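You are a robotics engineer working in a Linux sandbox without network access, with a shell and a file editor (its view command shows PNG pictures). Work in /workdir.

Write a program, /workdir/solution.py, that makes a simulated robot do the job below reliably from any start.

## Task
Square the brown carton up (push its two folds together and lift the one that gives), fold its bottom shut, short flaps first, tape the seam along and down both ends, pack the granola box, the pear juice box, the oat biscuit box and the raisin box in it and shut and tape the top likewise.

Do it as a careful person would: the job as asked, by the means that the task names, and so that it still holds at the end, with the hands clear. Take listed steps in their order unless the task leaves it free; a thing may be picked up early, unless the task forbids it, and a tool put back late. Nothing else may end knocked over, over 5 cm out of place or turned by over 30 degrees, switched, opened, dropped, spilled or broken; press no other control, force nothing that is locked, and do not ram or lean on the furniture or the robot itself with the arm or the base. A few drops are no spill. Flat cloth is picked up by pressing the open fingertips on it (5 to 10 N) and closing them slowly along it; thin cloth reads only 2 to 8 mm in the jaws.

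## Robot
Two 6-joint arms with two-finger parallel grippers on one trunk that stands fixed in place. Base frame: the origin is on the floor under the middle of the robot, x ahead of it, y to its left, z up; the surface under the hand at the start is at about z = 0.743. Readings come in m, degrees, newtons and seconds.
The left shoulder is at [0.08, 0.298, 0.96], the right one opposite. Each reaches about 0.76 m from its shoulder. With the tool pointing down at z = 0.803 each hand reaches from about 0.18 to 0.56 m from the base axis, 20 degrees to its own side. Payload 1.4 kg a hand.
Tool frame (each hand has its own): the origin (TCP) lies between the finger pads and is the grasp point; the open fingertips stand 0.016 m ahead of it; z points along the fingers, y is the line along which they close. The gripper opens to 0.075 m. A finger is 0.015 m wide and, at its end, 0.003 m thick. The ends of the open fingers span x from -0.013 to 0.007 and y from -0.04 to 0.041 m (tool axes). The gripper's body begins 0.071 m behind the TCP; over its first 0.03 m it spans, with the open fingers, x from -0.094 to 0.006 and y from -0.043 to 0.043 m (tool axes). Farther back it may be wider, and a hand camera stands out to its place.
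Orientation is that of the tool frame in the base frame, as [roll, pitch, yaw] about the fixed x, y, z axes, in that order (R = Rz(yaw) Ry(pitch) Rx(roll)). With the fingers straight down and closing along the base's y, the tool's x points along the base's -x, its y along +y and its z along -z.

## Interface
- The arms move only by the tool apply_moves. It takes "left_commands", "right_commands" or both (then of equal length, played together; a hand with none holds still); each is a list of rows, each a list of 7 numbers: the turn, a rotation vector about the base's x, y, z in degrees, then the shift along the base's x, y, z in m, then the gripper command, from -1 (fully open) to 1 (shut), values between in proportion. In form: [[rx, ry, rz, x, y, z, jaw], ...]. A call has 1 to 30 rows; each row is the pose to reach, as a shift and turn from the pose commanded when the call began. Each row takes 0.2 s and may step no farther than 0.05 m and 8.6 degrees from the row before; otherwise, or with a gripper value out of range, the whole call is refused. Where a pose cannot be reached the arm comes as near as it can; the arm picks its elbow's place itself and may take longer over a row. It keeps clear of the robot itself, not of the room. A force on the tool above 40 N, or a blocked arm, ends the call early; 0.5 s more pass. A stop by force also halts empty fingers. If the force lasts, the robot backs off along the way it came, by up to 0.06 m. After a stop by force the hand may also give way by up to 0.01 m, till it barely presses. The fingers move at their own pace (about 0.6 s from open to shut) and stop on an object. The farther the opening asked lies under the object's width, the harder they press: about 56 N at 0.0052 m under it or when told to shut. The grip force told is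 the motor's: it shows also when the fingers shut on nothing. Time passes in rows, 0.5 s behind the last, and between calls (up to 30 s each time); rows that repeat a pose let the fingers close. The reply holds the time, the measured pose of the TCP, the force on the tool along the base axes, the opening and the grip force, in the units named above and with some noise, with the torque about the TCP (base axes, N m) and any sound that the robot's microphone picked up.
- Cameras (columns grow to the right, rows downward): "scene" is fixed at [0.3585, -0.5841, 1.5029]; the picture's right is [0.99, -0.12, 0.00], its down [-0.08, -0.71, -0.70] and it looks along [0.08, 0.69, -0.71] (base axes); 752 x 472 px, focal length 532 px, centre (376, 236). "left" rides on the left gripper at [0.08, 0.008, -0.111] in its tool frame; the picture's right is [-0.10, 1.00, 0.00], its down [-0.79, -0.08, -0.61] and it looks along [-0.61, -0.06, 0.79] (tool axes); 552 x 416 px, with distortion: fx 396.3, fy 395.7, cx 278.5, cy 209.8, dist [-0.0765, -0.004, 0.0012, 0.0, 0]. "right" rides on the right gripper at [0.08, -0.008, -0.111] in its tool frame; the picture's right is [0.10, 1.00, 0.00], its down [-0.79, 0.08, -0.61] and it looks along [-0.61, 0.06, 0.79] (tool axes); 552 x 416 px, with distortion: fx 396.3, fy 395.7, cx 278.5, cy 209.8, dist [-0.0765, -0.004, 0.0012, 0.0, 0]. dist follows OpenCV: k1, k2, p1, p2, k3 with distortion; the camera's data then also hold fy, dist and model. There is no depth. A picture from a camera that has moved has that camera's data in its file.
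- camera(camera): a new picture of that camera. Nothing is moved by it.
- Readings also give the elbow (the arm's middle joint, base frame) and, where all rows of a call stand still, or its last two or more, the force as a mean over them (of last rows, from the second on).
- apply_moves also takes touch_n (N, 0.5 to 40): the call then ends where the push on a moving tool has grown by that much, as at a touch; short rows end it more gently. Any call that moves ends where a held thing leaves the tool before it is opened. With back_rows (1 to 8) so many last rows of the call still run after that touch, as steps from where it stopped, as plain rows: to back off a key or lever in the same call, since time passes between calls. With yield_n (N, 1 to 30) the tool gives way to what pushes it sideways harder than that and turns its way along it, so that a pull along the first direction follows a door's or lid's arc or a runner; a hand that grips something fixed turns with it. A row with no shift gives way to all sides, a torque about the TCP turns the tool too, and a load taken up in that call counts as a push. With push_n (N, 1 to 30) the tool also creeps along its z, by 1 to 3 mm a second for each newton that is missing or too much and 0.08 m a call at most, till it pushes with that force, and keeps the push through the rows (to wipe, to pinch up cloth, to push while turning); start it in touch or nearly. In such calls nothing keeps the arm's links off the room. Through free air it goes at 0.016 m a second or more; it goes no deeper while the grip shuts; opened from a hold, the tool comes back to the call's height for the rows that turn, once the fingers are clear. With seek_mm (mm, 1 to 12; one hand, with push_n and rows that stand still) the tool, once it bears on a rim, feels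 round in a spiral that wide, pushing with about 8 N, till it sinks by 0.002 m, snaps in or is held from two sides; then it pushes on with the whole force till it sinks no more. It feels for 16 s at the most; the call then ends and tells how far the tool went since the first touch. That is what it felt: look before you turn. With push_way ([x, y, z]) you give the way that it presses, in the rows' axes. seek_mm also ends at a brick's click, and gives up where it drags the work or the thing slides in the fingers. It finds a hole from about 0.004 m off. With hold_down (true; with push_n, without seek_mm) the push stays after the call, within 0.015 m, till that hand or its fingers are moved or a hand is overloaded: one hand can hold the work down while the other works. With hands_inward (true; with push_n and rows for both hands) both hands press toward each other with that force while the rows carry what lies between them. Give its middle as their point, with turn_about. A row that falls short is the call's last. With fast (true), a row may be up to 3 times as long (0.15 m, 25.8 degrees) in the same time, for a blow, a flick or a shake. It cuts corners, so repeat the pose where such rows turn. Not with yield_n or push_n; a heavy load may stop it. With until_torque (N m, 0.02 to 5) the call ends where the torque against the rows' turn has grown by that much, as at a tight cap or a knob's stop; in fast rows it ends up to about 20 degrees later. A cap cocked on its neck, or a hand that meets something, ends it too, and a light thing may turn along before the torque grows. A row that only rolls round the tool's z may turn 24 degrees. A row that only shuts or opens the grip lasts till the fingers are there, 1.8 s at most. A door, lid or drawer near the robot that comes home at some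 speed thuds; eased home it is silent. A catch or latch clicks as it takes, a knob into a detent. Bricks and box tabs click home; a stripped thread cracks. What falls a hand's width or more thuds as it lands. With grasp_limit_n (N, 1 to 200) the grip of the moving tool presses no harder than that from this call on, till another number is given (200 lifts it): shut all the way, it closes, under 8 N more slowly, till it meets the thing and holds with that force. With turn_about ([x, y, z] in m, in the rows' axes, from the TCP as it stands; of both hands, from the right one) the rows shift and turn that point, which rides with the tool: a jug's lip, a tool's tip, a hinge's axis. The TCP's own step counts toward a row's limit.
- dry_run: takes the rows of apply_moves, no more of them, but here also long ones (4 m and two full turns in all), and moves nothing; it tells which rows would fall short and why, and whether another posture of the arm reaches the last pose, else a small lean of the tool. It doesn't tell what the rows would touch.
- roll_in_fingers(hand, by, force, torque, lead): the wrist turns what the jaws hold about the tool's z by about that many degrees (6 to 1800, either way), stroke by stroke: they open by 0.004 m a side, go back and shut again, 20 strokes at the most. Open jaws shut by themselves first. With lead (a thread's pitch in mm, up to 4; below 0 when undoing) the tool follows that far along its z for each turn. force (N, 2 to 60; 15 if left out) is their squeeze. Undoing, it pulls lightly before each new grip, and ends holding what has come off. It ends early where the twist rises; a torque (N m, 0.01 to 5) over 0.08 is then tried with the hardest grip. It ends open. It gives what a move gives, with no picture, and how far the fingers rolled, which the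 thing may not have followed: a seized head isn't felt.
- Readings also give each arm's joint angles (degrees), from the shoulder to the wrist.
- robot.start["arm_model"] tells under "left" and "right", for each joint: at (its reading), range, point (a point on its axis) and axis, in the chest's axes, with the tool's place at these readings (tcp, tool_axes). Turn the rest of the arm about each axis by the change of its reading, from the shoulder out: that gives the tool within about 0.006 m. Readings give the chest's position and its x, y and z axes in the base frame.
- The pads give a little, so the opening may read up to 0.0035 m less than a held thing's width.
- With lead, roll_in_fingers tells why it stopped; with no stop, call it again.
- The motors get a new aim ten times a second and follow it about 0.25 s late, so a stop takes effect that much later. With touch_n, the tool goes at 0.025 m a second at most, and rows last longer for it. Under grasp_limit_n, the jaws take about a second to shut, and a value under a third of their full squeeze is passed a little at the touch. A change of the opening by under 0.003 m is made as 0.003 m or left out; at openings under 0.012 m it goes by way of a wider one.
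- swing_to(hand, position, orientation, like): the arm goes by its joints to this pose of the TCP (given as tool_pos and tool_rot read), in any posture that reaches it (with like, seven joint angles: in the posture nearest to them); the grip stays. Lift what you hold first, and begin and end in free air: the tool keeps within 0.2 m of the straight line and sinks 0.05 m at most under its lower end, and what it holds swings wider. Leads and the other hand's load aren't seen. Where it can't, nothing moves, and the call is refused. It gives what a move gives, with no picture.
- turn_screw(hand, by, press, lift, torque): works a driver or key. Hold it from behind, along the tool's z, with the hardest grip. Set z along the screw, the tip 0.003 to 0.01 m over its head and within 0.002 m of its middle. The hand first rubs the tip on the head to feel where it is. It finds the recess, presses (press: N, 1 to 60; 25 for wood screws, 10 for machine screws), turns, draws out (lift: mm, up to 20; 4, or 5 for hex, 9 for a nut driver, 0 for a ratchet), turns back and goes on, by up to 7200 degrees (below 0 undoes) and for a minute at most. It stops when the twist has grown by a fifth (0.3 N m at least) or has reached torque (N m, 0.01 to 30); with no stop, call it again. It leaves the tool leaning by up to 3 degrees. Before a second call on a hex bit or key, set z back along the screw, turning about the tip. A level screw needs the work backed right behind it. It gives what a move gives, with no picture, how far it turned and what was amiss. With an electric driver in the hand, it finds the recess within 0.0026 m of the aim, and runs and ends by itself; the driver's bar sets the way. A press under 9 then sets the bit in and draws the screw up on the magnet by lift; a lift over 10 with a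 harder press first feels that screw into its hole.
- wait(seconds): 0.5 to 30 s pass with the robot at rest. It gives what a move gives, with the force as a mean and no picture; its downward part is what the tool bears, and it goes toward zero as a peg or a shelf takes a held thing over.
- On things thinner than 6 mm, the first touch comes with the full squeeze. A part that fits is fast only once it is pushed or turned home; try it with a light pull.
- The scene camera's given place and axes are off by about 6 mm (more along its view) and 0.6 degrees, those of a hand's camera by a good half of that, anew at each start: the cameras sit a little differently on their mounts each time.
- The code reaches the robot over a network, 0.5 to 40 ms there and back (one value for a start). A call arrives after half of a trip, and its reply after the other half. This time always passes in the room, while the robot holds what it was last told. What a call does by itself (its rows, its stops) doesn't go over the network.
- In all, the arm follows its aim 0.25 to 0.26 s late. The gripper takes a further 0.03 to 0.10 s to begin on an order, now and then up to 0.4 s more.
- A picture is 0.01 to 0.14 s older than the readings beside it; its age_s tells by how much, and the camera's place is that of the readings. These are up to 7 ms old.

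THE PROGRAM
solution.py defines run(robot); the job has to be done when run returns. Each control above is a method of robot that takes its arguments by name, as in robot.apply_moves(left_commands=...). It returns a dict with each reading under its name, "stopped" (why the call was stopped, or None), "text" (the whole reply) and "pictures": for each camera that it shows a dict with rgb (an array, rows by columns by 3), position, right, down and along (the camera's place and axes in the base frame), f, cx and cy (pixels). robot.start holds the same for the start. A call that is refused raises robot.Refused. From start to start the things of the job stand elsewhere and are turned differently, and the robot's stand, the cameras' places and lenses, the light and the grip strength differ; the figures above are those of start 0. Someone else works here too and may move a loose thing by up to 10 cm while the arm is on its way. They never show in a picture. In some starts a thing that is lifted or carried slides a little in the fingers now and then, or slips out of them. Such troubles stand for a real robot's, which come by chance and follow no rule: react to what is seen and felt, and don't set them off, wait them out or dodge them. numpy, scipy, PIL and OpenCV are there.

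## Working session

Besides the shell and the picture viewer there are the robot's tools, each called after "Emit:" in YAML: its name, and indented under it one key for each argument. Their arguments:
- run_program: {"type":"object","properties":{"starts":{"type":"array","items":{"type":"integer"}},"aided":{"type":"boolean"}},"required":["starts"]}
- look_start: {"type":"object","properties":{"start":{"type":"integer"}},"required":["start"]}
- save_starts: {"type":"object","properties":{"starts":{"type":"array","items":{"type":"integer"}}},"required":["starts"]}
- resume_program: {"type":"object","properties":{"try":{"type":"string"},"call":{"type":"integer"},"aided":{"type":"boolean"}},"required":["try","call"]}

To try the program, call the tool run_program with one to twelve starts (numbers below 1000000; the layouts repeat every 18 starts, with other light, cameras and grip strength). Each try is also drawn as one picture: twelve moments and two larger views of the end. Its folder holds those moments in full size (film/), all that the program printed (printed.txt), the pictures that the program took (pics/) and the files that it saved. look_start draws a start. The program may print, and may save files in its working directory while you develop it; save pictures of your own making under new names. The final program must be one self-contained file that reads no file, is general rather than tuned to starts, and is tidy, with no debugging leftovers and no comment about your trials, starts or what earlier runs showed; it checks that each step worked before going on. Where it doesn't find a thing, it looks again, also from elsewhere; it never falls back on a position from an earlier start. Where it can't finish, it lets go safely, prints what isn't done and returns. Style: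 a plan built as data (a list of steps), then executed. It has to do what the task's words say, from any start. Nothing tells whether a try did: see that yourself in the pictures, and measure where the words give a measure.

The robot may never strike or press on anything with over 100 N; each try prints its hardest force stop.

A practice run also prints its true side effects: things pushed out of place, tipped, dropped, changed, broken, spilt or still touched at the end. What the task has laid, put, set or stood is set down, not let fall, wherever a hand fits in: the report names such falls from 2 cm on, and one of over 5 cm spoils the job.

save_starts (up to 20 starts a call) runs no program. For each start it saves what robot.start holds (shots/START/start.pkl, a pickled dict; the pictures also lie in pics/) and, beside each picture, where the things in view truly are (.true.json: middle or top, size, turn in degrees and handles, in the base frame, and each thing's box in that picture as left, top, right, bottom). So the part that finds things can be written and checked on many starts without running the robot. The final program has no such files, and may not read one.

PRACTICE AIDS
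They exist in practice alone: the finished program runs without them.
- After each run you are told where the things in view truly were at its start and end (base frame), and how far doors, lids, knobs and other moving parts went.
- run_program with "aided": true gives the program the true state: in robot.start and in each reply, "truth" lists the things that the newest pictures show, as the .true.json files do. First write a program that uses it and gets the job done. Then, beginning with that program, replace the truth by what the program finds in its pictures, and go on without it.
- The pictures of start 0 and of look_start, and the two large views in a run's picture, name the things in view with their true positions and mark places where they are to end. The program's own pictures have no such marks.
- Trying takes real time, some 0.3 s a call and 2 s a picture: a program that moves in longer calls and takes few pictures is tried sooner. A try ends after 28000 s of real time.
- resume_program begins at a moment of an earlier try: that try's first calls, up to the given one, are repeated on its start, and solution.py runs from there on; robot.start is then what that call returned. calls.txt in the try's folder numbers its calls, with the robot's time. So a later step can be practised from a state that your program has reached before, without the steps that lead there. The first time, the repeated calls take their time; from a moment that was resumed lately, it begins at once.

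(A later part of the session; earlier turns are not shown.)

```bash
cd /workdir && cat src/j_handle.py && cat src/k_tape.py
```

```text
# ---------------------------------------------------------------- picking things up and putting them down

@dataclass
class Grasp:
    """The tool's pose in the frame of the thing that it holds."""
    p: np.ndarray
    R: np.ndarray

    def __getitem__(self, index):
        return Grasp(self.p[index], self.R[index])

    def on(self, thing):
        return Aim(thing.at(self.p), Rz(thing.yaw) @ self.R, point=ZERO)

    def in_tool(self, point):
        return (point - self.p) @ self.R


def jaws_for(thing):
    """How wide the jaws read on a thing, how far they open for it and how hard they may press."""
    if thing.name == GUN:
        return HANDLE_SIZE[1], 0.06, 200
    return thing.size[1] - 0.003, FULL_OPENING, 12


def load_of(thing, grasp):
    """A held thing's weight, its centre of mass and the balls that cover it, in the tool frame."""
    if thing.name == GUN:
        balls = [(ROLL, 0.06, 0.015), (ROLLER + vec(-0.016, 0.01, 0), 0.034, 0.04),
                 (HANDLE - 0.04 * EX, 0.025, 0.02), (HANDLE + 0.01 * EX, 0.025, 0.02)]
        weight, middle = 3.5, vec(0.02, 0, ROLL[2])
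    else:
        weight, middle, radius = 0.8, thing.size / 2 * UP, thing.size.min() / 2
        corners = vec(*combinations((-1, 0, 1), (-1, 1), (-1, 1))) * (thing.size / 2 - radius)
        balls = [(middle + corner, radius + 0.002, 0.025) for corner in np.unique(corners, axis=0)]
    mirror = vec(1, thing.face, 1)
    return weight, grasp.in_tool(middle) * mirror, [(*grasp.in_tool(centre) * mirror, *rest) for centre, *rest in balls]


def lifted(aim):
    return aim.shifted(0.055 * UP - 0.01 * aim.R[..., 2])


def ease_of(bench, hand, thing, grasp):
    """The room to spare for taking a thing with a grasp, or for putting it down."""
    aim, obstacles = grasp.on(thing), bench.obstacles(thing.name)
    return bench.robot.comfort(hand, [(aim, obstacles), (lifted(aim), obstacles)], jaws_for(thing)[1])


def hover_over(bench, hand, aim):
    """A pose near a grasp from which the hand's camera looks down on what is to be grasped."""
    rise, back, lean = combinations((0.07, 0.1, 0.13, 0.17, 0.21), np.arange(12) * 0.03, range(-30, 51, 10))
    aims = Aim(aim.p + rise[:, None] * UP + back[:, None] * unit(aim.R[:, 0] * LEVEL), aim.R @ Ry(lean), point=ZERO)
    sight = unit(aim.p - aims.p - aims.R @ CAMERA)
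    poor = norm(sight - aims.R @ vec(-0.5, 0, 0.866)) + np.maximum(sight[:, 2] + 0.75, 0)
    spare = bench.robot.comfort(hand, [(aims, bench.obstacles())], FULL_OPENING)
    merit = np.minimum(spare, ENOUGH) + 10 * np.minimum(spare, 0.008)
    return aims[np.argmax(merit - 0.03 * poor - 0.05 * np.abs(rise - 0.1) - 0.02 * back)]


def look_at(bench, hand, name, aim=None):
    """Find a thing from close by; where it is not in sight, search for it."""
    place, opening = bench.things[name].place, jaws_for(bench.things[name])[1]
    aim = aim or Aim(place + 0.03 * UP, slant(heading(place - ARM_BASE[hand]), 60))
    poses = {OTHER[hand]: bench.resting(OTHER[hand]), hand: hover_over(bench, hand, aim)}
    bench.robot.travel(bench.obstacles(), opening, **poses)
    if not bench.spot(name, [bench.view(hand), bench.view('scene')]):
        if not bench.search(name):
            raise Failed(f'the {name} is not found')
        bench.robot.travel(bench.obstacles(), opening, **poses)


def still_there(bench, thing):
    """Make sure that a thing which a hand is about to touch was last seen where the plan has it."""
    seen = bench.things[thing.name]
    tipped = (seen.stance, seen.face) != (thing.stance, thing.face)
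    if tipped or norm(seen.place - thing.place) > 0.024 or abs(seen.yaw - thing.yaw) > 10:
        raise Failed(f'the {thing.name} has been moved')
    return seen


def sits_in_jaws(bench, hand, name):
    return abs(bench.robot.opening(hand) - jaws_for(bench.things[name])[0]) < 0.005


def note_held(bench, hand, thing, grasp):
    bench.things[thing.name], bench.held[thing.name] = thing, (hand, grasp)
    bench.robot.arms[hand].carry(*load_of(thing, grasp))


def let_go(bench, name, opening=None):
    hand, _ = bench.held.pop(name)
    bench.robot.arms[hand].carry()
    bench.robot.grip(**{hand: opening or jaws_for(bench.things[name])[1]})


def pick_up(bench, hand, name, grasp):
    """Look at a thing closely, take it with a grasp and lift it off the table."""
    robot, thing = bench.robot, bench.things[name]
    _, opening, squeeze = jaws_for(thing)
    look_at(bench, hand, name, grasp.on(thing))
    thing = still_there(bench, thing)
    aim = grasp.on(thing)
    robot.travel(bench.obstacles(name), **{hand: lifted(aim)})
    robot.settle(hand)
    bench.spot(name, [bench.view(hand), bench.view('scene')])
    still_there(bench, thing)
    robot.move(step=0.005, touch=20, **{hand: aim})
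    robot.grip(squeeze, **{hand: 0.0})
    if not sits_in_jaws(bench, hand, name):
        robot.grip(**{hand: opening})
        raise Failed(f'the {name} does not sit in the jaws')
    note_held(bench, hand, thing, grasp)
    robot.move(step=0.02, **{hand: lifted(aim)})


def lower(robot, hand, down):
    """Lower a held thing toward an aim until something bears it."""
    above = robot.aim(hand)
    for share in np.linspace(0, 1, above.rows_to(down, 0.013, 90) + 1)[1:]:
        robot.move(step=0.007, **{hand: above.toward(down, share)})
        if (robot.place(hand) - robot.aim(hand).p)[2] > 0.012:
            return


def put_down(bench, hand, grasp, goal):
    """Set the held thing down as `goal` and let it go."""
    robot, aim = bench.robot, grasp.on(goal)
    robot.travel(bench.obstacles(goal.name), pace=0.7, **{hand: lifted(aim)})
    robot.settle(hand)
    robot.move(step=0.008, rest=2, **{hand: aim.shifted(-0.002 * UP)})
    bench.things[goal.name] = goal
    let_go(bench, goal.name)
    robot.move(**{hand: lifted(aim)})


# ---------------------------------------------------------------- taping

GUN_LEAN, GUN_ROLL = vec(10, 0, -12, 22, 34, 10, -10, -25), vec(0, 0, 0, 0, 0, 180, 180, 180)
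CARRYING = Grasp(vec(np.where(GUN_ROLL, -0.065, -0.08), HANDLE[1], 0.025), Ry(180 - GUN_LEAN) @ Rz(GUN_ROLL))
TAPING = Grasp(vec(-0.06, HANDLE[1], 0.025), Ry(170) @ Rz(180))     # the only one with which the roller gets round
SWINGING = Grasp(vec(np.full(4, -0.115), HANDLE[1], 0.025), Ry(180 - vec(0, 10, 22, 34)))   # the handle's end clears the palm
HANGING = np.array([[0, 0, -1], [0, -1, 0], [-1, 0, 0]])            # the gun's axes over a seam that runs along y
TAPE_WIDTH = 0.048
TAPE_DOWN = 0.059                                                   # how far the roller goes down each end


def roller_at(carton, along, down, bearing, lean, force=0.0, gap=0.0):
    """The aim for the roller on the seam; it lies off the carton by `bearing` from straight up.

    At the left end the hand dips, which keeps its camera above the robot's body.
    """
    normal = carton.R @ vec(0, sin(bearing), cos(bearing))
    spot = carton.at(0, along * (LENGTH + CARD) / 2, (HEIGHT + CARD) / 2 - down) + (ROLLER_RADIUS + gap) * normal
    R = carton.R @ Ry(11 * (bearing > 0)) @ Rx(lean) @ HANGING @ TAPING.R
    return Aim(spot, R, -force * normal, TAPING.in_tool(ROLLER))


# The roller's way as (along, down, bearing, lean, force, gap). It eases off round the edges, where it would shoot ahead.
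BEFORE_THE_END, IN_SIGHT = (-1, -0.04, -90, 28, 0, 0.04), (-0.5, 0, 0, 5, 0, 0.035)
UP_THE_END = [(-1, TAPE_DOWN, -90, 32, 5), (-1, 0.03, -90, 32, 5), (-1, 0.011, -90, 32, 4)]
ONTO_THE_TOP = [(-1, 0.003, -90, 32, 1), (-1, -0.008, -90, 32, 0)]
FIRST_HALF = [(-0.9, 0, 0, 30, 0, 0.008), (-0.9, 0, 0, 30, 3), (-0.88, 0, 0, 28, 7),
              (-0.7, 0, 0, 16, 7), (-0.45, 0, 0, 3, 7), (-0.2, 0, 0, 0, 7)]
SECOND_HALF = [(0.15, 0, 0, 0, 7), (0.42, 0, 0, -9, 7), (0.64, 0, 0, -26, 7)]
OFF_THE_TOP = [(0.8, 0, 0, -35, 7), (0.92, 0, 0, -42, 5), (0.96, 0, 0, -47, 0),
               (1, -0.004, 90, -52, 0, 0.012), (1, 0.02, 90, -52, 0, 0.014)]
DOWN_THE_END = [(1, down, 90, -52, 5.5) for down in (0.02, 0.04, TAPE_DOWN, 0.035, 0.008)]
OFF_THE_END = (1, 0.008, 90, -52, 0, 0.02)


class Roller:
    """Runs the roller along the carton: it gives way across the surface and keeps to its line along it."""

    def __init__(self, bench):
        self.bench, self.point, self.felt, self.trim = bench, TAPING.in_tool(ROLLER), ZERO, ZERO

    def at(self, *mark, **how):
        return replace(roller_at(self.bench.carton, *mark, **how), point=self.point)

    def sight(self):
        """Find where the roller really hangs, by the orange tape on it; the left camera looks along the seam."""
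        robot = self.bench.robot
        robot.move(step=0.015, turn=5, right=self.at(*IN_SIGHT))
        robot.settle('right')
        view = self.bench.glance((0.004, 1.5, 0.5, 0.1))[0][0]
        x, z = np.meshgrid(np.arange(-40, 41) * 0.002, np.arange(-25, 26) * 0.002)
        offsets = turned(self.bench.carton.R, vec(x, 0, z))
        orange = sample(view.tones, view.project(robot.place('right') + offsets))[..., 1:].sum(axis=-1) > 0.85
        orange &= z > -IN_SIGHT[-1]
        band = (np.abs(x) < TAPE_WIDTH / 2) & (np.abs(z) < ROLLER_RADIUS)
        beside = (np.abs(x) < TAPE_WIDTH / 2 + 0.01) & (np.abs(z + 0.005) < ROLLER_RADIUS + 0.005) & ~band
        match = cv2.filter2D(np.float32(orange), -1, np.float32(band) - beside) / band.sum()
        offset = offsets.reshape(-1, 3)[match.argmax()]
        if match.max() < 0.5 or norm(offset) > 0.04:
            raise Failed('the tape gun sits askew in the jaws')
        self.point = self.point + offset @ robot.aim('right').R

    def go(self, *marks):
        aims = [self.at(*mark) for mark in marks]
        self.bench.robot.move(step=0.007, turn=5, right=[aim.shifted(self.felt + self.trim, aim.force) for aim in aims])

    def reaches(self, mark):
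        """Go to a mark, and learn from where the roller gets to."""
        aim, normal = self.at(*mark), self.bench.carton.R @ Rx(-mark[2]) @ UP
        self.go(mark)
        miss = self.bench.robot.place('right') - aim.p - self.felt
        across = (miss @ normal) * normal
        if norm(miss - across) > 0.016 or norm(across) > 0.03:
            self.trim = ZERO
            return False
        if norm(aim.force) > 4.5:
            self.felt = np.clip(self.felt + 0.6 * across, -0.02, 0.02)
        self.trim = self.trim - 0.6 * miss
        self.trim = self.trim - (self.trim @ normal) * normal
        return norm(across) < 0.016

    def run(self, marks):
        """Where the roller catches or slips, it is brought to the mark without pressure and pressed on again."""
        for mark in marks:
            if not any(self.reaches(aim) and aim is mark for aim in (mark, mark, (*mark[:4], 0, 0.018), mark, mark)):
                raise Failed('the roller has left its line')


def seam_holds(bench, carton):
    """The room to spare for taping, and how the left hand holds the flaps down for each half of the seam."""
    robot, around = bench.imagined().robot, bench.surroundings(GUN)
    robot.arms['right'].carry(*load_of(bench.things[GUN], TAPING))
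    robot.arms['right'].opening = 0.0
    choices = [((0, 0.075), (-90, 55, 0), combinations((0, -15, 15, 30), (0, 10, -7), (0,)), FULL_OPENING,
                UP_THE_END[::2] + FIRST_HALF[1::2]),
               ((0.07, 0.05), (-150, 25, -70), combinations(range(-15, 61, 15), (0, 10, 20, -7), (0, 35, 70)), 0.0,
                SECOND_HALF[::2] + OFF_THE_TOP[2::2] + DOWN_THE_END[2:3])]
    shut, holds, least = around + carton.shut().blocks(), [], 1.0
    for spot, posture, changes, opening, marks in choices:
        robot.arms['left'].opening = opening
        aims = Aim(carton.at(*spot, HEIGHT / 2 + CARD), carton.R @ slant(*(vec(*changes) + posture).T))
        way = [roller_at(carton, *mark) for mark in marks]
        spare = robot.comfort('left', [(aims, shut)] + [(aims, [], robot.arms['right'].joints(aim)[0]) for aim in way])
        best = np.argmax(np.minimum(spare, ENOUGH) - norm(vec(*changes)) / 10000)
        least = min(least, spare[best], robot.comfort('right', [(aim, around) for aim in way])[0])
        holds.append(aims[best])
    return least, holds


def room_to_tape(bench, carton):
    return seam_holds(bench, carton)[0]


def room_round_gun(bench, guns):
    """How far the gun would stay from all other things and from the table's edge at each of many poses."""
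    parts = np.array([replace(guns, face=face).at(part)
                      for face in {1, guns.face} for part in (HANDLE - 0.02 * EX, ROLL, ROLLER)])
    others = bench.surroundings(GUN)[1:] + [bench.carton.footprint()]
    return np.minimum(distance_to(others, parts) - 0.06, bench.table.inset(parts) - 0.01).min(axis=0)


def gun_in_reach(bench):
    return ease_of(bench, 'right', bench.things[GUN], CARRYING).max() > 0.004


def draw_gun_near(bench):
    """While the gun's handle is out of reach, slide it nearer with fingertips on its roll, as far as that can be done."""
    for _ in range(5):
        if gun_in_reach(bench):
            return
        gun, shifts = bench.things[GUN], 0.07 * direction(np.arange(0, 360, 15))
        guns = replace(gun, place=gun.place + shifts)
        ease = np.max([ease_of(bench, 'right', guns, grasp) for grasp in CARRYING], axis=0)
        for shift in shifts[np.argsort(-np.minimum(ease, room_round_gun(bench, guns)))][:8]:
            merit, aim = drag_aim(bench, 'right', gun, shift)
            if merit:
                drag(bench, replace(gun, place=gun.place + shift), 'right', aim, 8)
                break


def move_gun(bench, guns, merit):
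    """Carry the gun to the best of many poses, among those that one grasp can bring it to."""
    draw_gun_near(bench)
    if not gun_in_reach(bench):
        raise Cramped('the tape gun is out of reach')
    spare = np.array([np.minimum(now, ease_of(bench, 'right', guns, grasp) if now > 0 else np.zeros(len(merit)))
                      for now, grasp in zip(ease_of(bench, 'right', bench.things[GUN], CARRYING), CARRYING)])
    score = np.where(spare > 0.003, merit + np.minimum(spare, 0.014) - np.abs(GUN_LEAN - 10)[:, None] / 20000, -np.inf)
    grasp, best = np.unravel_index(np.argmax(score), score.shape)
    if score.max() == -np.inf:
        raise Cramped('there is no place for the tape gun')
    pick_up(bench, 'right', GUN, CARRYING[grasp])
    put_down(bench, 'right', CARRYING[grasp], replace(guns, place=guns.place[best], yaw=guns.yaw[best]))


def turn_gun_over(bench):
    """Held loosely in the air, the gun hangs by its weight while the hand swings round to its other side."""
    robot, gun = bench.robot, bench.things[GUN]
    grasp, outward = SWINGING[np.argmax(ease_of(bench, 'right', gun, SWINGING))], (gun.place - ARM_BASE['right']) * LEVEL
    aloft = gun.place + 0.31 * UP - max(0.0, norm(outward) - 0.46) * unit(outward)
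    pick_up(bench, 'right', GUN, grasp)
    robot.travel(bench.obstacles(GUN), pace=0.7, right=Aim(aloft, slant(heading(outward), 60), point=ZERO))
    for squeeze in (36, 30, 22, 15, 10):
        robot.grip(squeeze, right=0.0)
    robot.move(turn=4, right=Aim(aloft, slant(heading(outward), 0), point=ZERO))
    robot.grip(right=0.0)
    gun, grasp = replace(gun, face=1, tumbled=True), replace(grasp, R=TAPING.R)
    note_held(bench, 'right', gun, grasp)
    put_down(bench, 'right', grasp, gun)
    look_at(bench, 'right', GUN)
    if bench.things[GUN].face < 0:
        raise Failed('the tape gun still lies upside down')


def lay_gun_ready(bench):
    """Lay the gun right side up where the right hand can take it for taping, out of the carton's way."""
    gun = bench.things[GUN]
    if gun.face < 0 or ease_of(bench, 'right', gun, TAPING)[0] < 0.002:
        x, y, yaw = combinations(np.arange(0.15, 0.63, 0.025), np.arange(-0.7, -0.14, 0.025), range(-10, 141, 10))
        guns = Thing(GUN, vec(x, y, bench.z), yaw, face=gun.face)
        spare = np.minimum(ease_of(bench, 'right', replace(guns, face=1), TAPING), room_round_gun(bench, guns))
        move_gun(bench, guns, np.where(spare > 0.003, np.minimum(spare, 0.014) - 0.02 * np.hypot(x - 0.4, y + 0.52), -np.inf))
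    if gun.face < 0:
        turn_gun_over(bench)


def put_gun_back(bench):
    """Lay the gun where it was found, or as near to that as the arm reaches."""
    if bench.things[GUN].face < 0:
        lay_gun_ready(bench)
    gun, home = bench.things[GUN], bench.gun_home
    if norm(gun.place - home.place) > 0.02 or abs(wrap(gun.yaw - home.yaw)) > 12:
        x, y, turn = combinations(np.arange(-10, 11) / 100, np.arange(-10, 11) / 100, range(-20, 21, 10))
        move_gun(bench, Thing(GUN, home.place + vec(x, y, 0), wrap(home.yaw + turn)), -2 * np.hypot(x, y) - np.abs(turn) / 500)


def tape_contrast(carton, views, marks):
    """How much more orange or shiny than the card beside them places on the seam look; -1 where no view shows them."""
    along, down, bearing = np.transpose(marks)
    normals = turned(carton.R, vec(0, sin(bearing), cos(bearing)))
    points = carton.at(vec(-0.04, -0.008, 0.008, 0.04)[:, None], along * (LENGTH + CARD) / 2, (HEIGHT + CARD) / 2 - down)
    contrast = np.full(len(marks), -1.0)
    for view in views:
        tones = sample(view.tones, view.project(points))
        shine, red, yellow = tones.T @ vec(-0.5, 0.5, 0.5, -0.5)
        on_card = view.shows(points).all(axis=0) & (np.ptp(tones[..., 0], axis=0) < 0.8)
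        seen = on_card & (np.sum(unit(view.place - points[1]) * normals, axis=-1) > 0.3)
        contrast = np.maximum(contrast, np.where(seen, red + yellow + 1.7 * np.maximum(shine, 0), -1))
    return contrast


def comes_free(robot, hold, steeper=0):
    """Lift the left hand off the flaps. If a fingertip is caught in the card, it goes back down to try at a steeper slant."""
    if steeper:
        hold = Aim(hold.p, from_rotvec(steeper * unit(np.cross(UP, hold.R[:, 2]))) @ hold.R, 2 * UP)
        robot.move(turn=4, left=hold)
    robot.move(left=hold.shifted(0.04 * UP))
    caught = (robot.place('left') - robot.aim('left').p)[2] < -0.012
    if caught:
        robot.move(step=0.01, left=hold)
    return not caught


def lay_strip(bench):
    """Run the gun up the right end, along the seam and down the left end, while the left hand holds the flaps down.

    The hands' cameras do not see the right end, so there the tape has to be heard coming off the roll.
    """
    bring_carton(bench, TAPING_PLACE, room_to_tape)
    lay_gun_ready(bench)
    robot, carton = bench.robot, bench.carton
    both, edge = seam_holds(bench, carton)[1]
    pick_up(bench, 'right', GUN, TAPING)
    roller = Roller(bench)
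    robot.travel(bench.obstacles(GUN), pace=0.8, right=roller.at(*BEFORE_THE_END))
    robot.travel(bench.obstacles(GUN), FULL_OPENING, left=both.shifted(0.08 * UP))
    press = np.interp(norm((both.p - ARM_BASE['left']) * LEVEL), (0.35, 0.5), (14, 21))      # near its base an arm adds to it
    sprung = min(carton.flaps[name] for name in LONG_FLAPS) < 63
    landing = [(0.025, 0.5), (0, 1)] if sprung else [(0.008 * (k - 1), k ** 2) for k in np.linspace(0, 1, 12)]
    robot.move(step=0.01, left=[both.shifted(rise * UP, -share * press * UP) for rise, share in landing])
    bench.carton = carton.shut()
    roller.sight()
    robot.move(step=0.02, turn=5, right=[roller.at(*BEFORE_THE_END), roller.at(*UP_THE_END[0][:4], gap=0.03)])
    robot.settle('right')
    robot.heard = ''
    roller.run(UP_THE_END[:2])
    if robot.heard.rfind('rip') <= robot.heard.rfind('snap'):
        raise Failed('the tape does not take')
    robot.heard = ''
    roller.run(UP_THE_END[2:])
    roller.go(*ONTO_THE_TOP)
    roller.run(FIRST_HALF)
    robot.move(left=both.shifted(0.04 * UP))
    robot.travel(bench.obstacles(GUN), 0.0, left=edge.shifted(0.035 * UP))
    robot.move(step=0.01, left=[edge.shifted(0.004 * UP), edge.shifted(ZERO, -15 * UP)])
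    roller.felt = roller.felt * UP
    roller.run(SECOND_HALF)
    roller.go(*OFF_THE_TOP)
    roller.run(DOWN_THE_END[:1])
    torn = 'snap' in robot.heard
    roller.run(DOWN_THE_END[1:])
    bench.strip_laid = not torn
    robot.move(step=0.01, right=roller.at(*OFF_THE_END))
    free = comes_free(robot, edge)
    if free:
        robot.travel(bench.obstacles(GUN), FULL_OPENING, left=bench.lookout('left', carton.centre, 45))
    put_down(bench, 'right', TAPING, bench.things[GUN])
    if not (free or comes_free(robot, edge, 20) or comes_free(robot, edge, 40)):
        raise Failed('a fingertip is caught in the card')
    if torn:
        raise Failed('the tape has torn on the way')


def tape_seam(bench):
    """Lay a strip of tape, and look for bare places along the seam and down its left end."""
    if not bench.strip_laid:
        lay_strip(bench)
    carton = bench.carton
    bench.robot.travel(bench.obstacles(), 0.0, left=bench.lookout('left', carton.centre),
                       right=bench.lookout('right', carton.centre + 0.12 * UP))
    views, _ = bench.glance((0.01, 4, 0.5, 0.1), [replace(carton.shut(), skew=0.0), carton.sprung()])
    marks = [(along, 0, 0) for along in np.linspace(-0.9, 0.9, 19)] + [(1, down, 90) for down in (0.015, 0.027, 0.04)]
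    contrast, bench.strip_laid = tape_contrast(bench.carton, views, marks), False
    if np.any(contrast[contrast > -1] < 0.07):
        raise Failed('the seam is not taped all the way')
```

View /workdir/runs/173_start284/film.png

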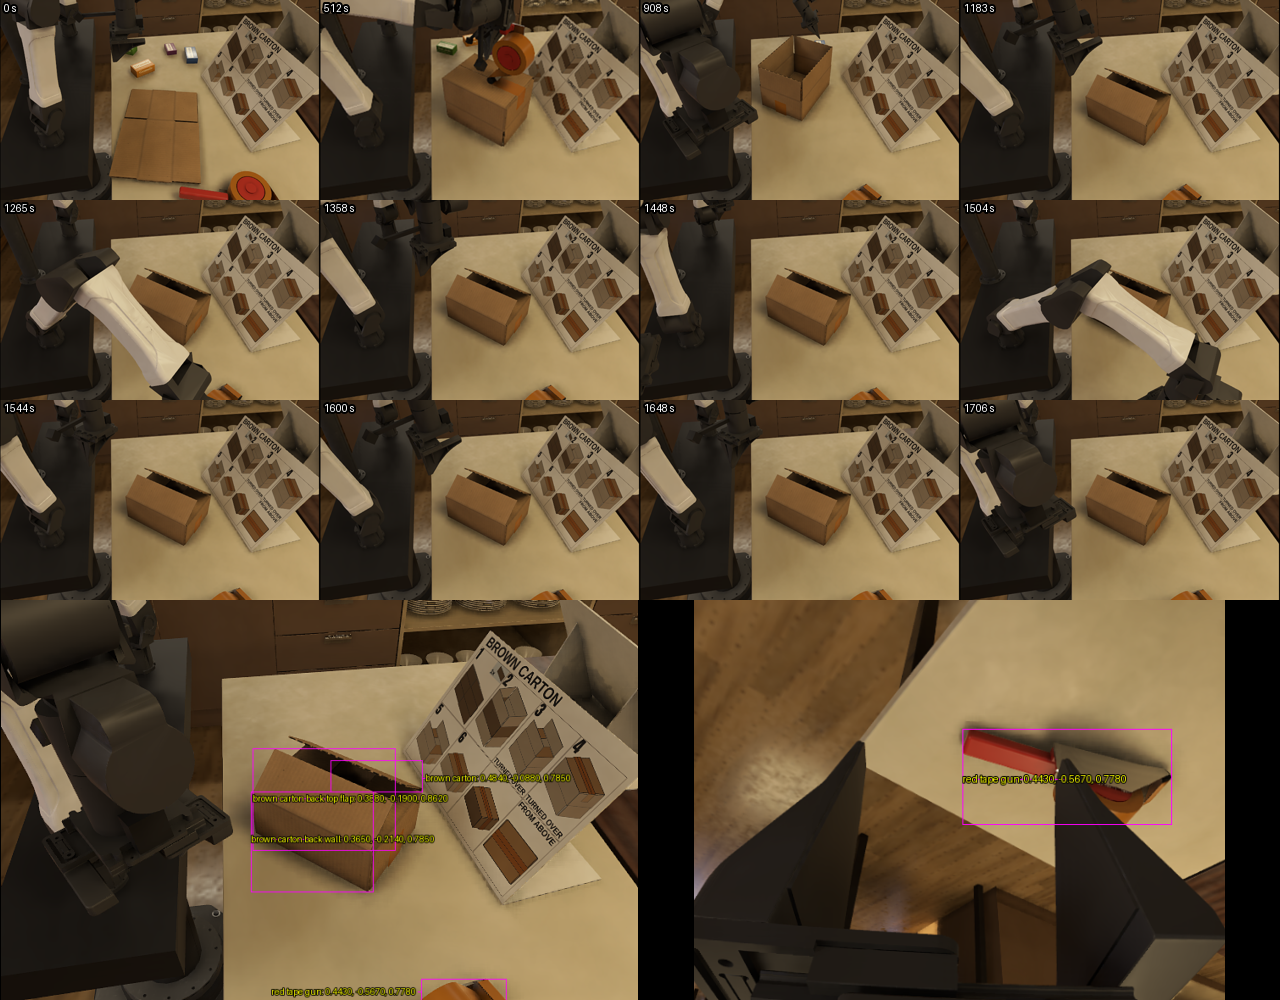

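```bash
cd /workdir && cat pf.py; grep -n "left the tool" runs/173_start284/calls.txt | cut -c1-200; sed -n 1,5p runs/173_start284/calls.txt | cut -c1-250; ls runs/173_start284/pics | grep right | awk -F_ '{print $1}' | sort -u | tr '\n' ' '
```

```text
import sys,glob
from PIL import Image,ImageDraw
# pf.py run_start cols scale c1 c2-c3 ... : pictures of a final-build run by CALL number
d='runs/%s'%sys.argv[1].replace('_','_start'); F=sorted(glob.glob(d+'/pics/*png'),key=lambda f:int(f.split('/')[-1].split('_')[0]))[3:]
C=[l.split() for l in open(d+'/calls.txt')]; C=[c for c in C if c[3]=='camera']
W={i for a in sys.argv[4:] for i in range(int(a.split('-')[0]),int(a.split('-')[-1])+1)}
I=[(c,f) for c,f in zip(C,F) if int(c[0]) in W]; c=int(sys.argv[2]); s=float(sys.argv[3]); w,h=int(552*s),int(416*s)
M=Image.new('RGB',(w*c,h*-(-len(I)//c)))
for k,(call,f) in enumerate(I):
    im=Image.open(f).convert('RGB')
    if im.width>552: im=im.crop((63,0,689,472))
    im=im.resize((w,h),Image.LANCZOS).point(lambda x:255*(x/255)**.8); ImageDraw.Draw(im).text((2,2),'call %s %ss %s'%(call[0],call[1],f.split('/')[-1]),fill='cyan'); M.paste(im,(k%c*w,k//c*h))
M.save('v/a.png')
1 2.8 s apply_moves
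2 2.8 s camera
3 2.8 s camera
4 2.9 s camera
5 4.8 s apply_moves
000 003 007 010 014 017 021 025 028 032 073 090 104 118 130 144 154 170 183 205 208 212 225 229 232 235 238 242 245 248 251 255 258 262 275 279 292 333 337 340 343 346 350 353 356 359 363 367 376 386 413 425 454 483 511 541 569 581 593 604 613 626 636 651 663 683 686 690 699 702 706 710 713 716 719 723 726 729 732 737 746 749 753 762 765 769 773 776 779 782 786 789 792 795 800 809 812 816 825 828 832 836 839 842 845 849 852 855 858 863 872 875 879 888 891 895 899 902 905 908 912 915 918 921 926 935 938 942 948 952 957 961 964 967 970 974 977 980 983 992 
```

```bash
cd /workdir && cat src/d_things.py; cat src/y_plan.py
```

```text
# ---------------------------------------------------------------- the things and how they look

LENGTH, WIDTH, HEIGHT, FLAP = 0.244, 0.174, 0.101, 0.085     # the carton, between its creases
CARD = 0.0035
TABLE_SIZE = vec(0.7, 1.2, 0.2)
FLAT, GUN, LEAFLET = 'flat carton', 'tape gun', 'leaflet'
BOXES = ['granola box', 'pear juice box', 'oat biscuit box', 'raisin box']
SIZE = {'granola box': vec(0.095, 0.055, 0.036), 'pear juice box': vec(0.09, 0.05, 0.036),
        'oat biscuit box': vec(0.10, 0.052, 0.03), 'raisin box': vec(0.07, 0.048, 0.024),
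        FLAT: vec(0.41, 0.27, 0.013), GUN: vec(0.307, 0.125, 0.058), LEAFLET: vec(0.42, 0.193, 0.265)}
STANCES = (0, 1, 2), (0, 2, 1), (1, 2, 0)                    # the order of a box's sizes when flat, on its side and on its end
# Parts of the gun as it lies on its side: x runs from the handle to the head, y toward the roll.
HANDLE, HANDLE_SIZE = vec(-0.09, -0.0185, 0.029), vec(0.125, 0.022, 0.026)
ROLL, ROLL_RADIUS, HUB_RADIUS = vec(0.032, 0.0075, 0.029), 0.055, 0.037
ROLLER, ROLLER_RADIUS = vec(0.141, -0.05, 0.029), 0.0125
PLATE = vec((-39, 68, 149, 141, 99, -40), (26, 28, -44, -54, -44, -33), 0) / 1000       # the corners of its underside
# Lowest and highest tones, measured from the tone of the table.
COLOUR = {'table': [(-0.45, -0.06, -0.075), (0.3, 0.075, 0.1)],
          'card': [(-1.9, 0.08, 0.05), (0.0, 0.36, 0.5)],
          FLAT: [(-0.85, 0.11, 0.12), (-0.1, 0.27, 0.38)],
          GUN: [(-2, 0.29, -0.16), (0.3, 2, 0.15)],
          'granola box': [(-2, 0.2, 0.66), (0.3, 0.6, 2)],
          'pear juice box': [(-2, -1, 0.1), (0.3, -0.16, 2)],
          'oat biscuit box': [(-2, -1, -1), (0.3, -0.15, -0.32)],
          'raisin box': [(-2, 0.22, -1.2), (0.3, 1.2, -0.24)]}
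SHADED_COLOUR = {'granola box': [(-2.6, 0.4, 0.45), (0.3, 0.9, 2)],
                 'pear juice box': [(-2.6, -1, 0.17), (0.3, -0.03, 2)],
                 'oat biscuit box': [(-2.5, -1, -1), (0.3, 0.03, -0.15)],
                 'raisin box': [(-2.4, 0.38, -1.2), (0.3, 1.2, -0.05)]}


def looks_like(name, tones, colours=COLOUR):
    low, high = colours[name]
    return np.all((tones > low) & (tones < high), axis=-1)


def cuboid(block):
    """The top and the four sides of a block."""
    x, y, z = (block.R * block.size).T
    low = block.centre - (x + y + z) / 2
    return np.array([panel(low + z, x, y), panel(low, x, z), panel(low, y, z), panel(low + y, x, z), panel(low + x, y, z)])


def rim(corners):
    """A level outline, made of narrow panels; its corners go anticlockwise."""
    sides = np.roll(corners, -1, axis=0) - corners
    return np.array([panel(corner, side, 0.0005 * np.cross(UP, unit(side))) for corner, side in zip(corners, sides)])


@dataclass
class Thing:
    """Something that lies on the table; place is the middle of its underside."""
    name: str
    place: np.ndarray
    yaw: float
    stance: tuple = STANCES[0]
    tumbled: bool = False         # whether it may have come to rest on another face
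    face: int = 1                 # -1 for a gun that lies upside down

    @property
    def size(self):
        return SIZE[self.name].take(self.stance)

    def at(self, local):
        return self.place + turned(Rz(self.yaw), local * vec(1, self.face, 1))

    def blocks(self):
        R = Rz(self.yaw)
        if self.name == GUN:
            return [Block(self.at(HANDLE), R, HANDLE_SIZE), Block(self.at(ROLL), R, vec(0.1, 0.1, 0.058)),
                    Block(self.at(ROLLER + vec(-0.025, 0.015, 0)), R, vec(0.075, 0.055, 0.058))]
        if self.name == LEAFLET:
            return [Block(self.at(vec(0, -0.02, 0.13)), R @ Rx(-30), vec(0.42, 0.01, 0.305)),
                    Block(self.at(vec(0, 0.04, 0.07)), R, vec(0.36, 0.11, 0.14))]
        return [Block(self.at(UP * self.size / 2), R, self.size)]

    def panels(self):
        if self.name == FLAT:
            return self.at(np.array([panel(vec(-0.205, -0.132, 0.007), vec(0.166, 0, 0.005), 0.264 * EY),
                                     panel(vec(-0.033, -0.1355, 0.013), 0.236 * EX, 0.271 * EY)]))
        if self.name == LEAFLET:
            return self.at(panel(vec(-0.21, -0.0965, 0.003), 0.42 * EX, vec(0, 0.153, 0.26)))[None]
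        if self.name == GUN:
            circles = [ROLL + 0.025 * UP + 1.01 * r * direction(np.arange(0, 360, 22.5)) for r in (ROLL_RADIUS, HUB_RADIUS)]
            outlines = circles if self.face > 0 else [PLATE + self.size * UP]
            return np.concatenate([cuboid(self.blocks()[0]), *(rim(self.at(corners)) for corners in outlines)])
        return cuboid(self.blocks()[0])

    def covers(self, points, margin=0.0):
        """Which points of the plan lie on the thing's coloured parts."""
        local = ((points - self.place) @ Rz(self.yaw))[..., :2] * (1, self.face)
        if self.name == GUN:
            hub = (norm(local - ROLL[:2]) < HUB_RADIUS + margin) & ((self.face > 0) | (local[..., 1] > PLATE[0, 1]))
            return hub | np.all(np.abs(local - HANDLE[:2]) < HANDLE_SIZE[:2] / 2 + 0.005 + margin, axis=-1)
        return np.all(np.abs(local) < self.size[:2] / 2 + margin, axis=-1)


CELL = 0.005
GRID = np.stack(np.meshgrid(np.arange(-0.25, 1.2, CELL), np.arange(-1.0, 0.9, CELL), 0.0, indexing='ij'), axis=-1)[:, :, 0]


def top_view(views, name, z):
    """For each cell of the plan at height z, the share of the views that see a colour there, and their number."""
    cells = GRID + z * UP
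    votes, count = np.zeros((2, *GRID.shape[:2]), np.float32)
    for view in views:
        shown = view.shows(cells)
        votes += shown * looks_like(name, sample(view.tones, view.project(cells)))
        count += shown
    return votes / np.maximum(count, 1), count


def best_overlay(name, inside, around, z, yaws, face=1):
    """The thing laid where its outline best separates the map `inside` from the map `around`."""
    half = int(np.linalg.norm(SIZE[name][:2]) / 2 / CELL) + 6
    local = GRID[:2 * half + 1, :2 * half + 1] - GRID[half, half]
    results = []
    for yaw in yaws:
        thing = Thing(name, ZERO, yaw, face=face)
        body = thing.covers(local)
        border = thing.covers(local, 0.025) & ~body
        score = (cv2.filter2D(inside, -1, np.float32(body / body.sum() - 0.5 * border / border.sum()))
                 + cv2.filter2D(around, -1, np.float32(0.5 * border / border.sum() - 0.5 * body / body.sum())))
        results.append((score.max(), replace(thing, place=GRID.reshape(-1, 3)[score.argmax()] + z * UP)))
    return max(results, key=lambda result: result[0])


def gun_overlay(views, z, face=1):
    red, bare = (top_view(views, name, z + 0.047)[0] for name in (GUN, 'table'))
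    return best_overlay(GUN, red, bare, z, range(0, 360, 6), face)


def flat_overlays(views, z):
    """The ways in which the flat carton may lie; there are many where the robot hides a part of it."""
    card, bare = top_view(views, FLAT, z + 0.01)[0], top_view(views, 'table', z)[0]
    overlays = [best_overlay(FLAT, card, 2 * bare, z, range(yaw, yaw + 20, 4)) for yaw in range(-160, 20, 20)]
    least = max(0.5, *(0.88 * score for score, _ in overlays))
    return [replace(flat, yaw=flat.yaw + turn) for score, flat in overlays if score > least for turn in (0, 180)]


def table_top(evidence, z):
    """The table's outline, laid where it holds the most evidence of being table."""
    marks, results = np.arange(-1.5, 1.5, 0.01), []
    for yaw in range(-65, 115):
        plan = np.histogram2d(*(GRID.reshape(-1, 3) @ Rz(yaw)).T[:2], marks, weights=evidence.ravel())[0]
        held = cv2.blur(plan, [round(100 * side) for side in TABLE_SIZE[1::-1]])
        middle = vec(*marks[list(np.unravel_index(held.argmax(), held.shape))], z - TABLE_SIZE[2] / 2)
        results.append((held.max(), Block(Rz(yaw) @ middle, Rz(yaw), TABLE_SIZE)))
    return max(results, key=lambda result: result[0])[1]


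def patches(view, name, z):
    """Patches of a box's colour that lie on the table: (area, pixel, whether all of it is in view), largest first.

    The roll of tape can have such a colour too; it is told by its red hub.
    """
    mask = cv2.morphologyEx(np.uint8(looks_like(name, view.tones)) * view.free, cv2.MORPH_OPEN, np.ones((2, 2)))
    count, labels = cv2.connectedComponents(cv2.dilate(mask, np.ones((11, 11))))
    found, table, red = [], looks_like('table', view.tones), looks_like(GUN, view.tones)
    for label in np.argsort(-np.bincount(labels[mask > 0], minlength=count))[:min(count - 1, 6)]:
        hull = cv2.convexHull(np.argwhere((labels == label) & (mask > 0))[:, ::-1])[:, 0]
        ground = view.at_height(hull, z)
        area = cv2.contourArea(np.float32(ground[:, :2]))
        ring = ground.mean(axis=0) + np.array([Rz(a)[:, 0] for a in range(0, 360, 10)]) * 0.085
        on_table = sample(np.uint8(table), view.project(ring)[None])[0][view.shows(ring)]
        hub = red[cv2.dilate(cv2.fillConvexPoly(np.zeros_like(mask), hull, 1), np.ones((21, 21))) > 0].mean() > 0.09
        if 0.0006 < area < 0.016 and on_table.sum() > 0.25 * len(on_table) and ground[:, 0].mean() < 0.95 and not hub:
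            whole = view.shows(view.at_height(hull + 3 * np.sign(hull - hull.mean(axis=0)), z)).all()
            found.append((area, (hull.min(axis=0) + hull.max(axis=0)) / 2, whole))
    return sorted(found, key=lambda patch: -patch[0])


# Standard deviations of a camera's faults: the turn and the shift of its mount, and the offsets of its arm's joints.
FAULTS = {'scene': np.repeat((0.45, 0.0045, 0, 0), 3),
          **dict.fromkeys(SIDE, np.r_[np.repeat((0.25, 0.003), 3), 0.45, 0.8, 0.5, 3, 1.5, 3])}


class Eyes:
    """The three cameras, with what has been learnt of their colour cast and their faults."""

    def __init__(self):
        self.white = {camera: np.zeros(3, np.float32) for camera in FAULTS}
        self.faults = dict.fromkeys(FAULTS, np.r_[np.zeros(6), SAG])

    def adjust(self, view):
        view.place, view.axes = view.given
        view.correct(view.error_from(self.faults[view.camera]))

    def doubt(self, views, shared=0.0):
        """Each view's pose is a little off on its own; `shared` adds a share of the faults that a camera has in all views."""
        own = [np.repeat((0.7, 0.003) if view.camera in SIDE else (0.15, 0.002), 3) for view in views]
        columns = [np.diag(np.concatenate(own)) * (0.4 if shared else 1)]
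        for camera, faults in self.faults.items() if shared else ():
            errors = np.array([[view.error_from(faults + nudge) if view.camera == camera else np.zeros(6) for view in views]
                               for nudge in (0, *np.diag(FAULTS[camera]) / 10)])
            columns.append(10 * shared * (errors[1:] - errors[0]).reshape(12, -1).T)
        return np.hstack(columns)

    def learn_faults(self, views, errors, shared):
        """Put down to the cameras' faults what the errors of their views have in common."""
        unknown = np.linalg.pinv(self.doubt(views, shared)) @ errors.ravel()
        for camera, share in zip(FAULTS, unknown[errors.size:].reshape(-1, 12)):
            self.faults[camera] = self.faults[camera] + shared * FAULTS[camera] * share
        for view in views:
            self.adjust(view)

    def learn_white(self, views, z):
        cells = GRID[110:200:2, 100:260:2].reshape(-1, 3) + z * UP
        for camera in self.white:
            tones = np.vstack([sample(view.tones, view.project(cells)[None])[0][view.shows(cells)]
                               for view in views if view.camera == camera])
            if len(tones) > 100:
                low, high = np.percentile(tones[:, 0], (78, 96))
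                self.white[camera] = np.median(tones[(tones[:, 0] >= low) & (tones[:, 0] <= high)], axis=0)
        for view in views:
            view.tones -= self.white[view.camera]

    def align_on_boxes(self, views, z):
        """Rough places of the boxes, and rough errors of the views, from the middles of their colours."""
        sightings = [(i, name, *found[0][1:]) for i, view in enumerate(views) for name in BOXES
                     if (found := patches(view, name, z + 0.02))]
        names = [name for name in BOXES if any(s[1] == name for s in sightings)]
        first = [np.median([views[i].at_height(pixel, z + 0.02)[:2] for i, n, pixel, _ in sightings if n == name], axis=0)
                 for name in names]
        doubt = self.doubt(views, 1.0)

        def split(x):
            return (dict(zip(names, np.c_[x[doubt.shape[1]:].reshape(-1, 2), [z] * len(names)])),
                    (doubt @ x[:doubt.shape[1]]).reshape(-1, 6))

        def misses(x):
            places, errors = split(x)
            off = np.array([(views[i].project(places[name] + 0.02 * UP, errors[i]) - pixel) / (4 if whole else 20)
                            for i, name, pixel, whole in sightings]).ravel()
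            return np.r_[off / (1 + off ** 2 / 4) ** 0.35, x[:doubt.shape[1]]]

        start = np.r_[np.zeros(doubt.shape[1]), np.ravel(first)]
        return split(optimize.least_squares(misses, start, x_scale='jac', max_nfev=15).x)

    def fit_things(self, views, things, spread=(0.01, 4.0), rise=0.001, shared=0.0):
        """Things moved to where their edges are seen; they rise or sink together. Only the leaflet may have the table's tone."""
        def moved(x):
            return [replace(t, place=t.place + vec(dx, dy, x[0]), yaw=t.yaw + turn)
                    for t, (dx, dy, turn) in zip(things, x[1:].reshape(-1, 3))]

        fit = fit_model(views, lambda x: np.concatenate([t.panels() for t in moved(x)]), np.zeros(1 + 3 * len(things)),
                        [rise] + [spread[0], spread[0], spread[1]] * len(things), self.doubt(views, shared),
                        lambda tones: ~looks_like('table', np.maximum(tones, (-0.4, -9, -9))) | (things[0].name == LEAFLET))
        return moved(fit.values), fit

    def best_of(self, views, guesses, spread, credit=1.0):
        """The best fit from several guesses; that from the first one counts `credit` times as much."""
        results = [self.fit_things(views, [guess], spread) for guess in guesses]
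        merits = [fit.evidence * fit.support for _, fit in results]
        things, fit = results[np.argmax([credit * merits[0], *merits[1:]])]
        return things[0], fit

    def locate(self, views, known, z):
        """A box or the gun, found by its colour and fitted by its edges; None where it is not seen."""
        if known.name == GUN:
            guesses = [replace(gun_overlay(views, z, face)[1], tumbled=known.tumbled)
                       for face in ((1, -1) if known.tumbled else (known.face,))]
            guesses += [replace(gun, place=gun.at(2 * HANDLE * LEVEL), yaw=gun.yaw + 180) for gun in guesses if gun.face < 0]
        else:
            seen = [view.at_height(pixel, z + 0.02) for view in views for _, pixel, _ in patches(view, known.name, z + 0.02)[:2]]
            places = [p for i, p in enumerate(seen) if all(norm(p - earlier) > 0.012 for earlier in seen[:i])]
            guesses = [replace(known, place=p - 0.02 * UP, yaw=yaw, stance=stance)
                       for p in places for yaw in range(0, 180, 30) for stance in STANCES[:None if known.tumbled else 1]]
        credit = 1.0 if known.name != GUN else 1.2 if known.face > 0 else 1.5
        thing, fit = self.best_of(views, [known, *guesses], (0.008, 8), credit)
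        least = 0.57 if thing.face > 0 else 0.47           # the gun's shiny plate may mirror the table's tone
        return thing if fit.support > least and fit.evidence > 5 else None

    def survey(self, views, z):
        """Everything on the table, and the table's outline; learns the cameras' errors on the way."""
        self.learn_white(views, z)
        places, rough = self.align_on_boxes(views, z)
        self.learn_faults(views, rough, 1.0)
        for shared in (0.6, 0.4, 0.5, 0.4):
            things = []
            for name, place in places.items():
                if near := sorted((v for v in views if v.shows(place)), key=lambda v: norm(v.place - place))[:4]:
                    guesses = [Thing(name, place * LEVEL + z * UP, yaw) for yaw in range(0, 180, 30)]
                    things.append(self.best_of(near, guesses, (0.008, 10))[0])
            if guesses := flat_overlays(views, z):
                things.append(self.best_of(views, guesses, (0.015, 4))[0])
            if not things:
                return {}, None
            things, fit = self.fit_things(views, things, (0.008, 3), 0.008, shared)
            self.learn_faults(views, fit.errors, shared)
            places, z = {thing.name: thing.place for thing in things if thing.name in BOXES}, things[0].place[2]
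        bare, seen = top_view(views, 'table', z)
        score, gun = gun_overlay(views, z)
        if score > 0.58:
            things.append(self.best_of(views, [gun], (0.008, 5))[0])
        known = np.any([thing.covers(GRID, 0.0 if thing.name == FLAT else 0.03) for thing in things], axis=0)
        table = table_top(np.where(known, 0.3, (2 * bare - 1) * np.minimum(seen, 2) / 2), z)
        strange = np.float32((1 - bare) * (seen > 0) * ~known * (table.distance(GRID + table.centre * UP) < -0.015))
        score, leaflet = best_overlay(LEAFLET, strange, bare, z, heading(table.R[:, 0]) - vec(82, 90, 98))
        if score > 0.2:
            guesses = [replace(leaflet, place=leaflet.at(vec(x, y, 0))) for x in np.arange(-2, 3) * 0.07 for y in (-0.08, -0.04, 0)]
            things.append(self.best_of(views, guesses, (0.02, 5))[0])
        return {thing.name: thing for thing in things}, table


# ---------------------------------------------------------------- the plan

ATTEMPTS = 10
MOST_DARING = 0.012       # about as much as the balls that cover an arm stand off it


def back_off(bench, hand):
    """Draw a hand out of whatever it is at, always toward more room."""
    robot = bench.robot
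    obstacles = bench.surroundings(*bench.held) + (bench.carton.blocks(solid=False) if bench.carton else [])
    aims = [robot.aim(hand).shifted(ZERO)]
    ways = unit(vec(*combinations((-1, 0, 1), (-1, 0, 1), (0.1, 1))))
    for _ in range(8):
        options = aims[-1].shifted(0.025 * ways)
        spare = robot.comfort(hand, [(options, obstacles, robot.arms[OTHER[hand]].q)])
        best = np.argmax(spare + 0.01 * ways @ (UP - options.R[:, 2]) - (robot.arms[hand].joints(options)[1] < 0))
        if robot.arms[hand].joints(options[best])[1] < 0:
            break
        aims.append(options[best])
        if spare[best] > 0.055:
            break
    robot.relax(hand)
    robot.move(step=0.012, **{hand: aims})


def recover(bench):
    """After a mishap: draw back, put down what is still held, and find what has moved."""
    robot, carton = bench.robot, bench.carton
    packing = carton and carton.based and not carton.tip
    inside = packing and norm(robot.place('left') - carton.centre) < 0.14 and carton.footprint().distance(robot.place('left')) < 0
    for hand, arm in robot.arms.items():
        if not arm.weight and 0.001 < robot.opening(hand) < 0.045:
            robot.grip(**{hand: robot.opening(hand) + 0.03})
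        back_off(bench, hand)
    for name, (hand, grasp) in list(bench.held.items()):
        if robot.opening(hand) > 0.015:
            put_down(bench, hand, grasp, bench.things[name])
        else:
            let_go(bench, name)
            if name in BOXES and packing:
                account_for(bench, name, inside)
            else:
                bench.search(name)
    if carton:
        unsure = [name for name, angle in carton.flaps.items() if angle < 75 and not carton.tip]
        bench.look(guesses=[carton, carton.sprung()], flaps=unsure)


def look_round(bench):
    bench.survey()


def clear_hands(bench):
    robot = bench.robot
    for name, (hand, _) in list(bench.held.items()):
        lower(robot, hand, robot.aim(hand).shifted((bench.z + 0.02 - robot.aim(hand).tcp[2]) * UP))
        let_go(bench, name)
        back_off(bench, hand)
    robot.travel(bench.obstacles(), FULL_OPENING, **{hand: bench.resting(hand) for hand in SIDE})


PLAN = [('look the table over', look_round),
        ('square the carton up', square_up),
        ('draw the tape gun within reach', draw_gun_near),
        ('stand the carton up, bottom uppermost', stand_up),
        ('fold the short bottom flaps', fold_short_flaps),
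        ('fold the long bottom flaps', fold_long_flaps),
        ('tape the bottom', tape_seam),
        ('turn the carton over', turn_over),
        *(('pack a box', pack_a_box) for _ in BOXES),
        ('fold the short top flaps', fold_short_flaps),
        ('fold the long top flaps', fold_long_flaps),
        ('tape the top', tape_seam),
        ('put the tape gun back', put_gun_back),
        ('draw the hands clear', clear_hands)]


def works(bench, what, action):
    try:
        action(bench)
    except (Failed, ValueError, bench.robot.api.Refused) as mishap:
        print(f'{what}: {mishap}')
        if isinstance(mishap, Cramped):
            bench.robot.daring = min(bench.robot.daring + 0.003, MOST_DARING)
        return False
    return True


def carry_out(bench, what, action):
    bench.robot.daring = bench.robot.berth = 0.0
    for _ in range(ATTEMPTS):
        if works(bench, what, action):
            return True
        if not any(works(bench, 'recover', recover) for _ in range(3)):
            break
    return False


def run(robot):
    bench = Bench(robot)
    for i, step in enumerate(PLAN):
        if not carry_out(bench, *step):
            works(bench, *PLAN[-1])
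            print('Not done:', '; '.join(what for what, _ in PLAN[i:-1]))
            return
```

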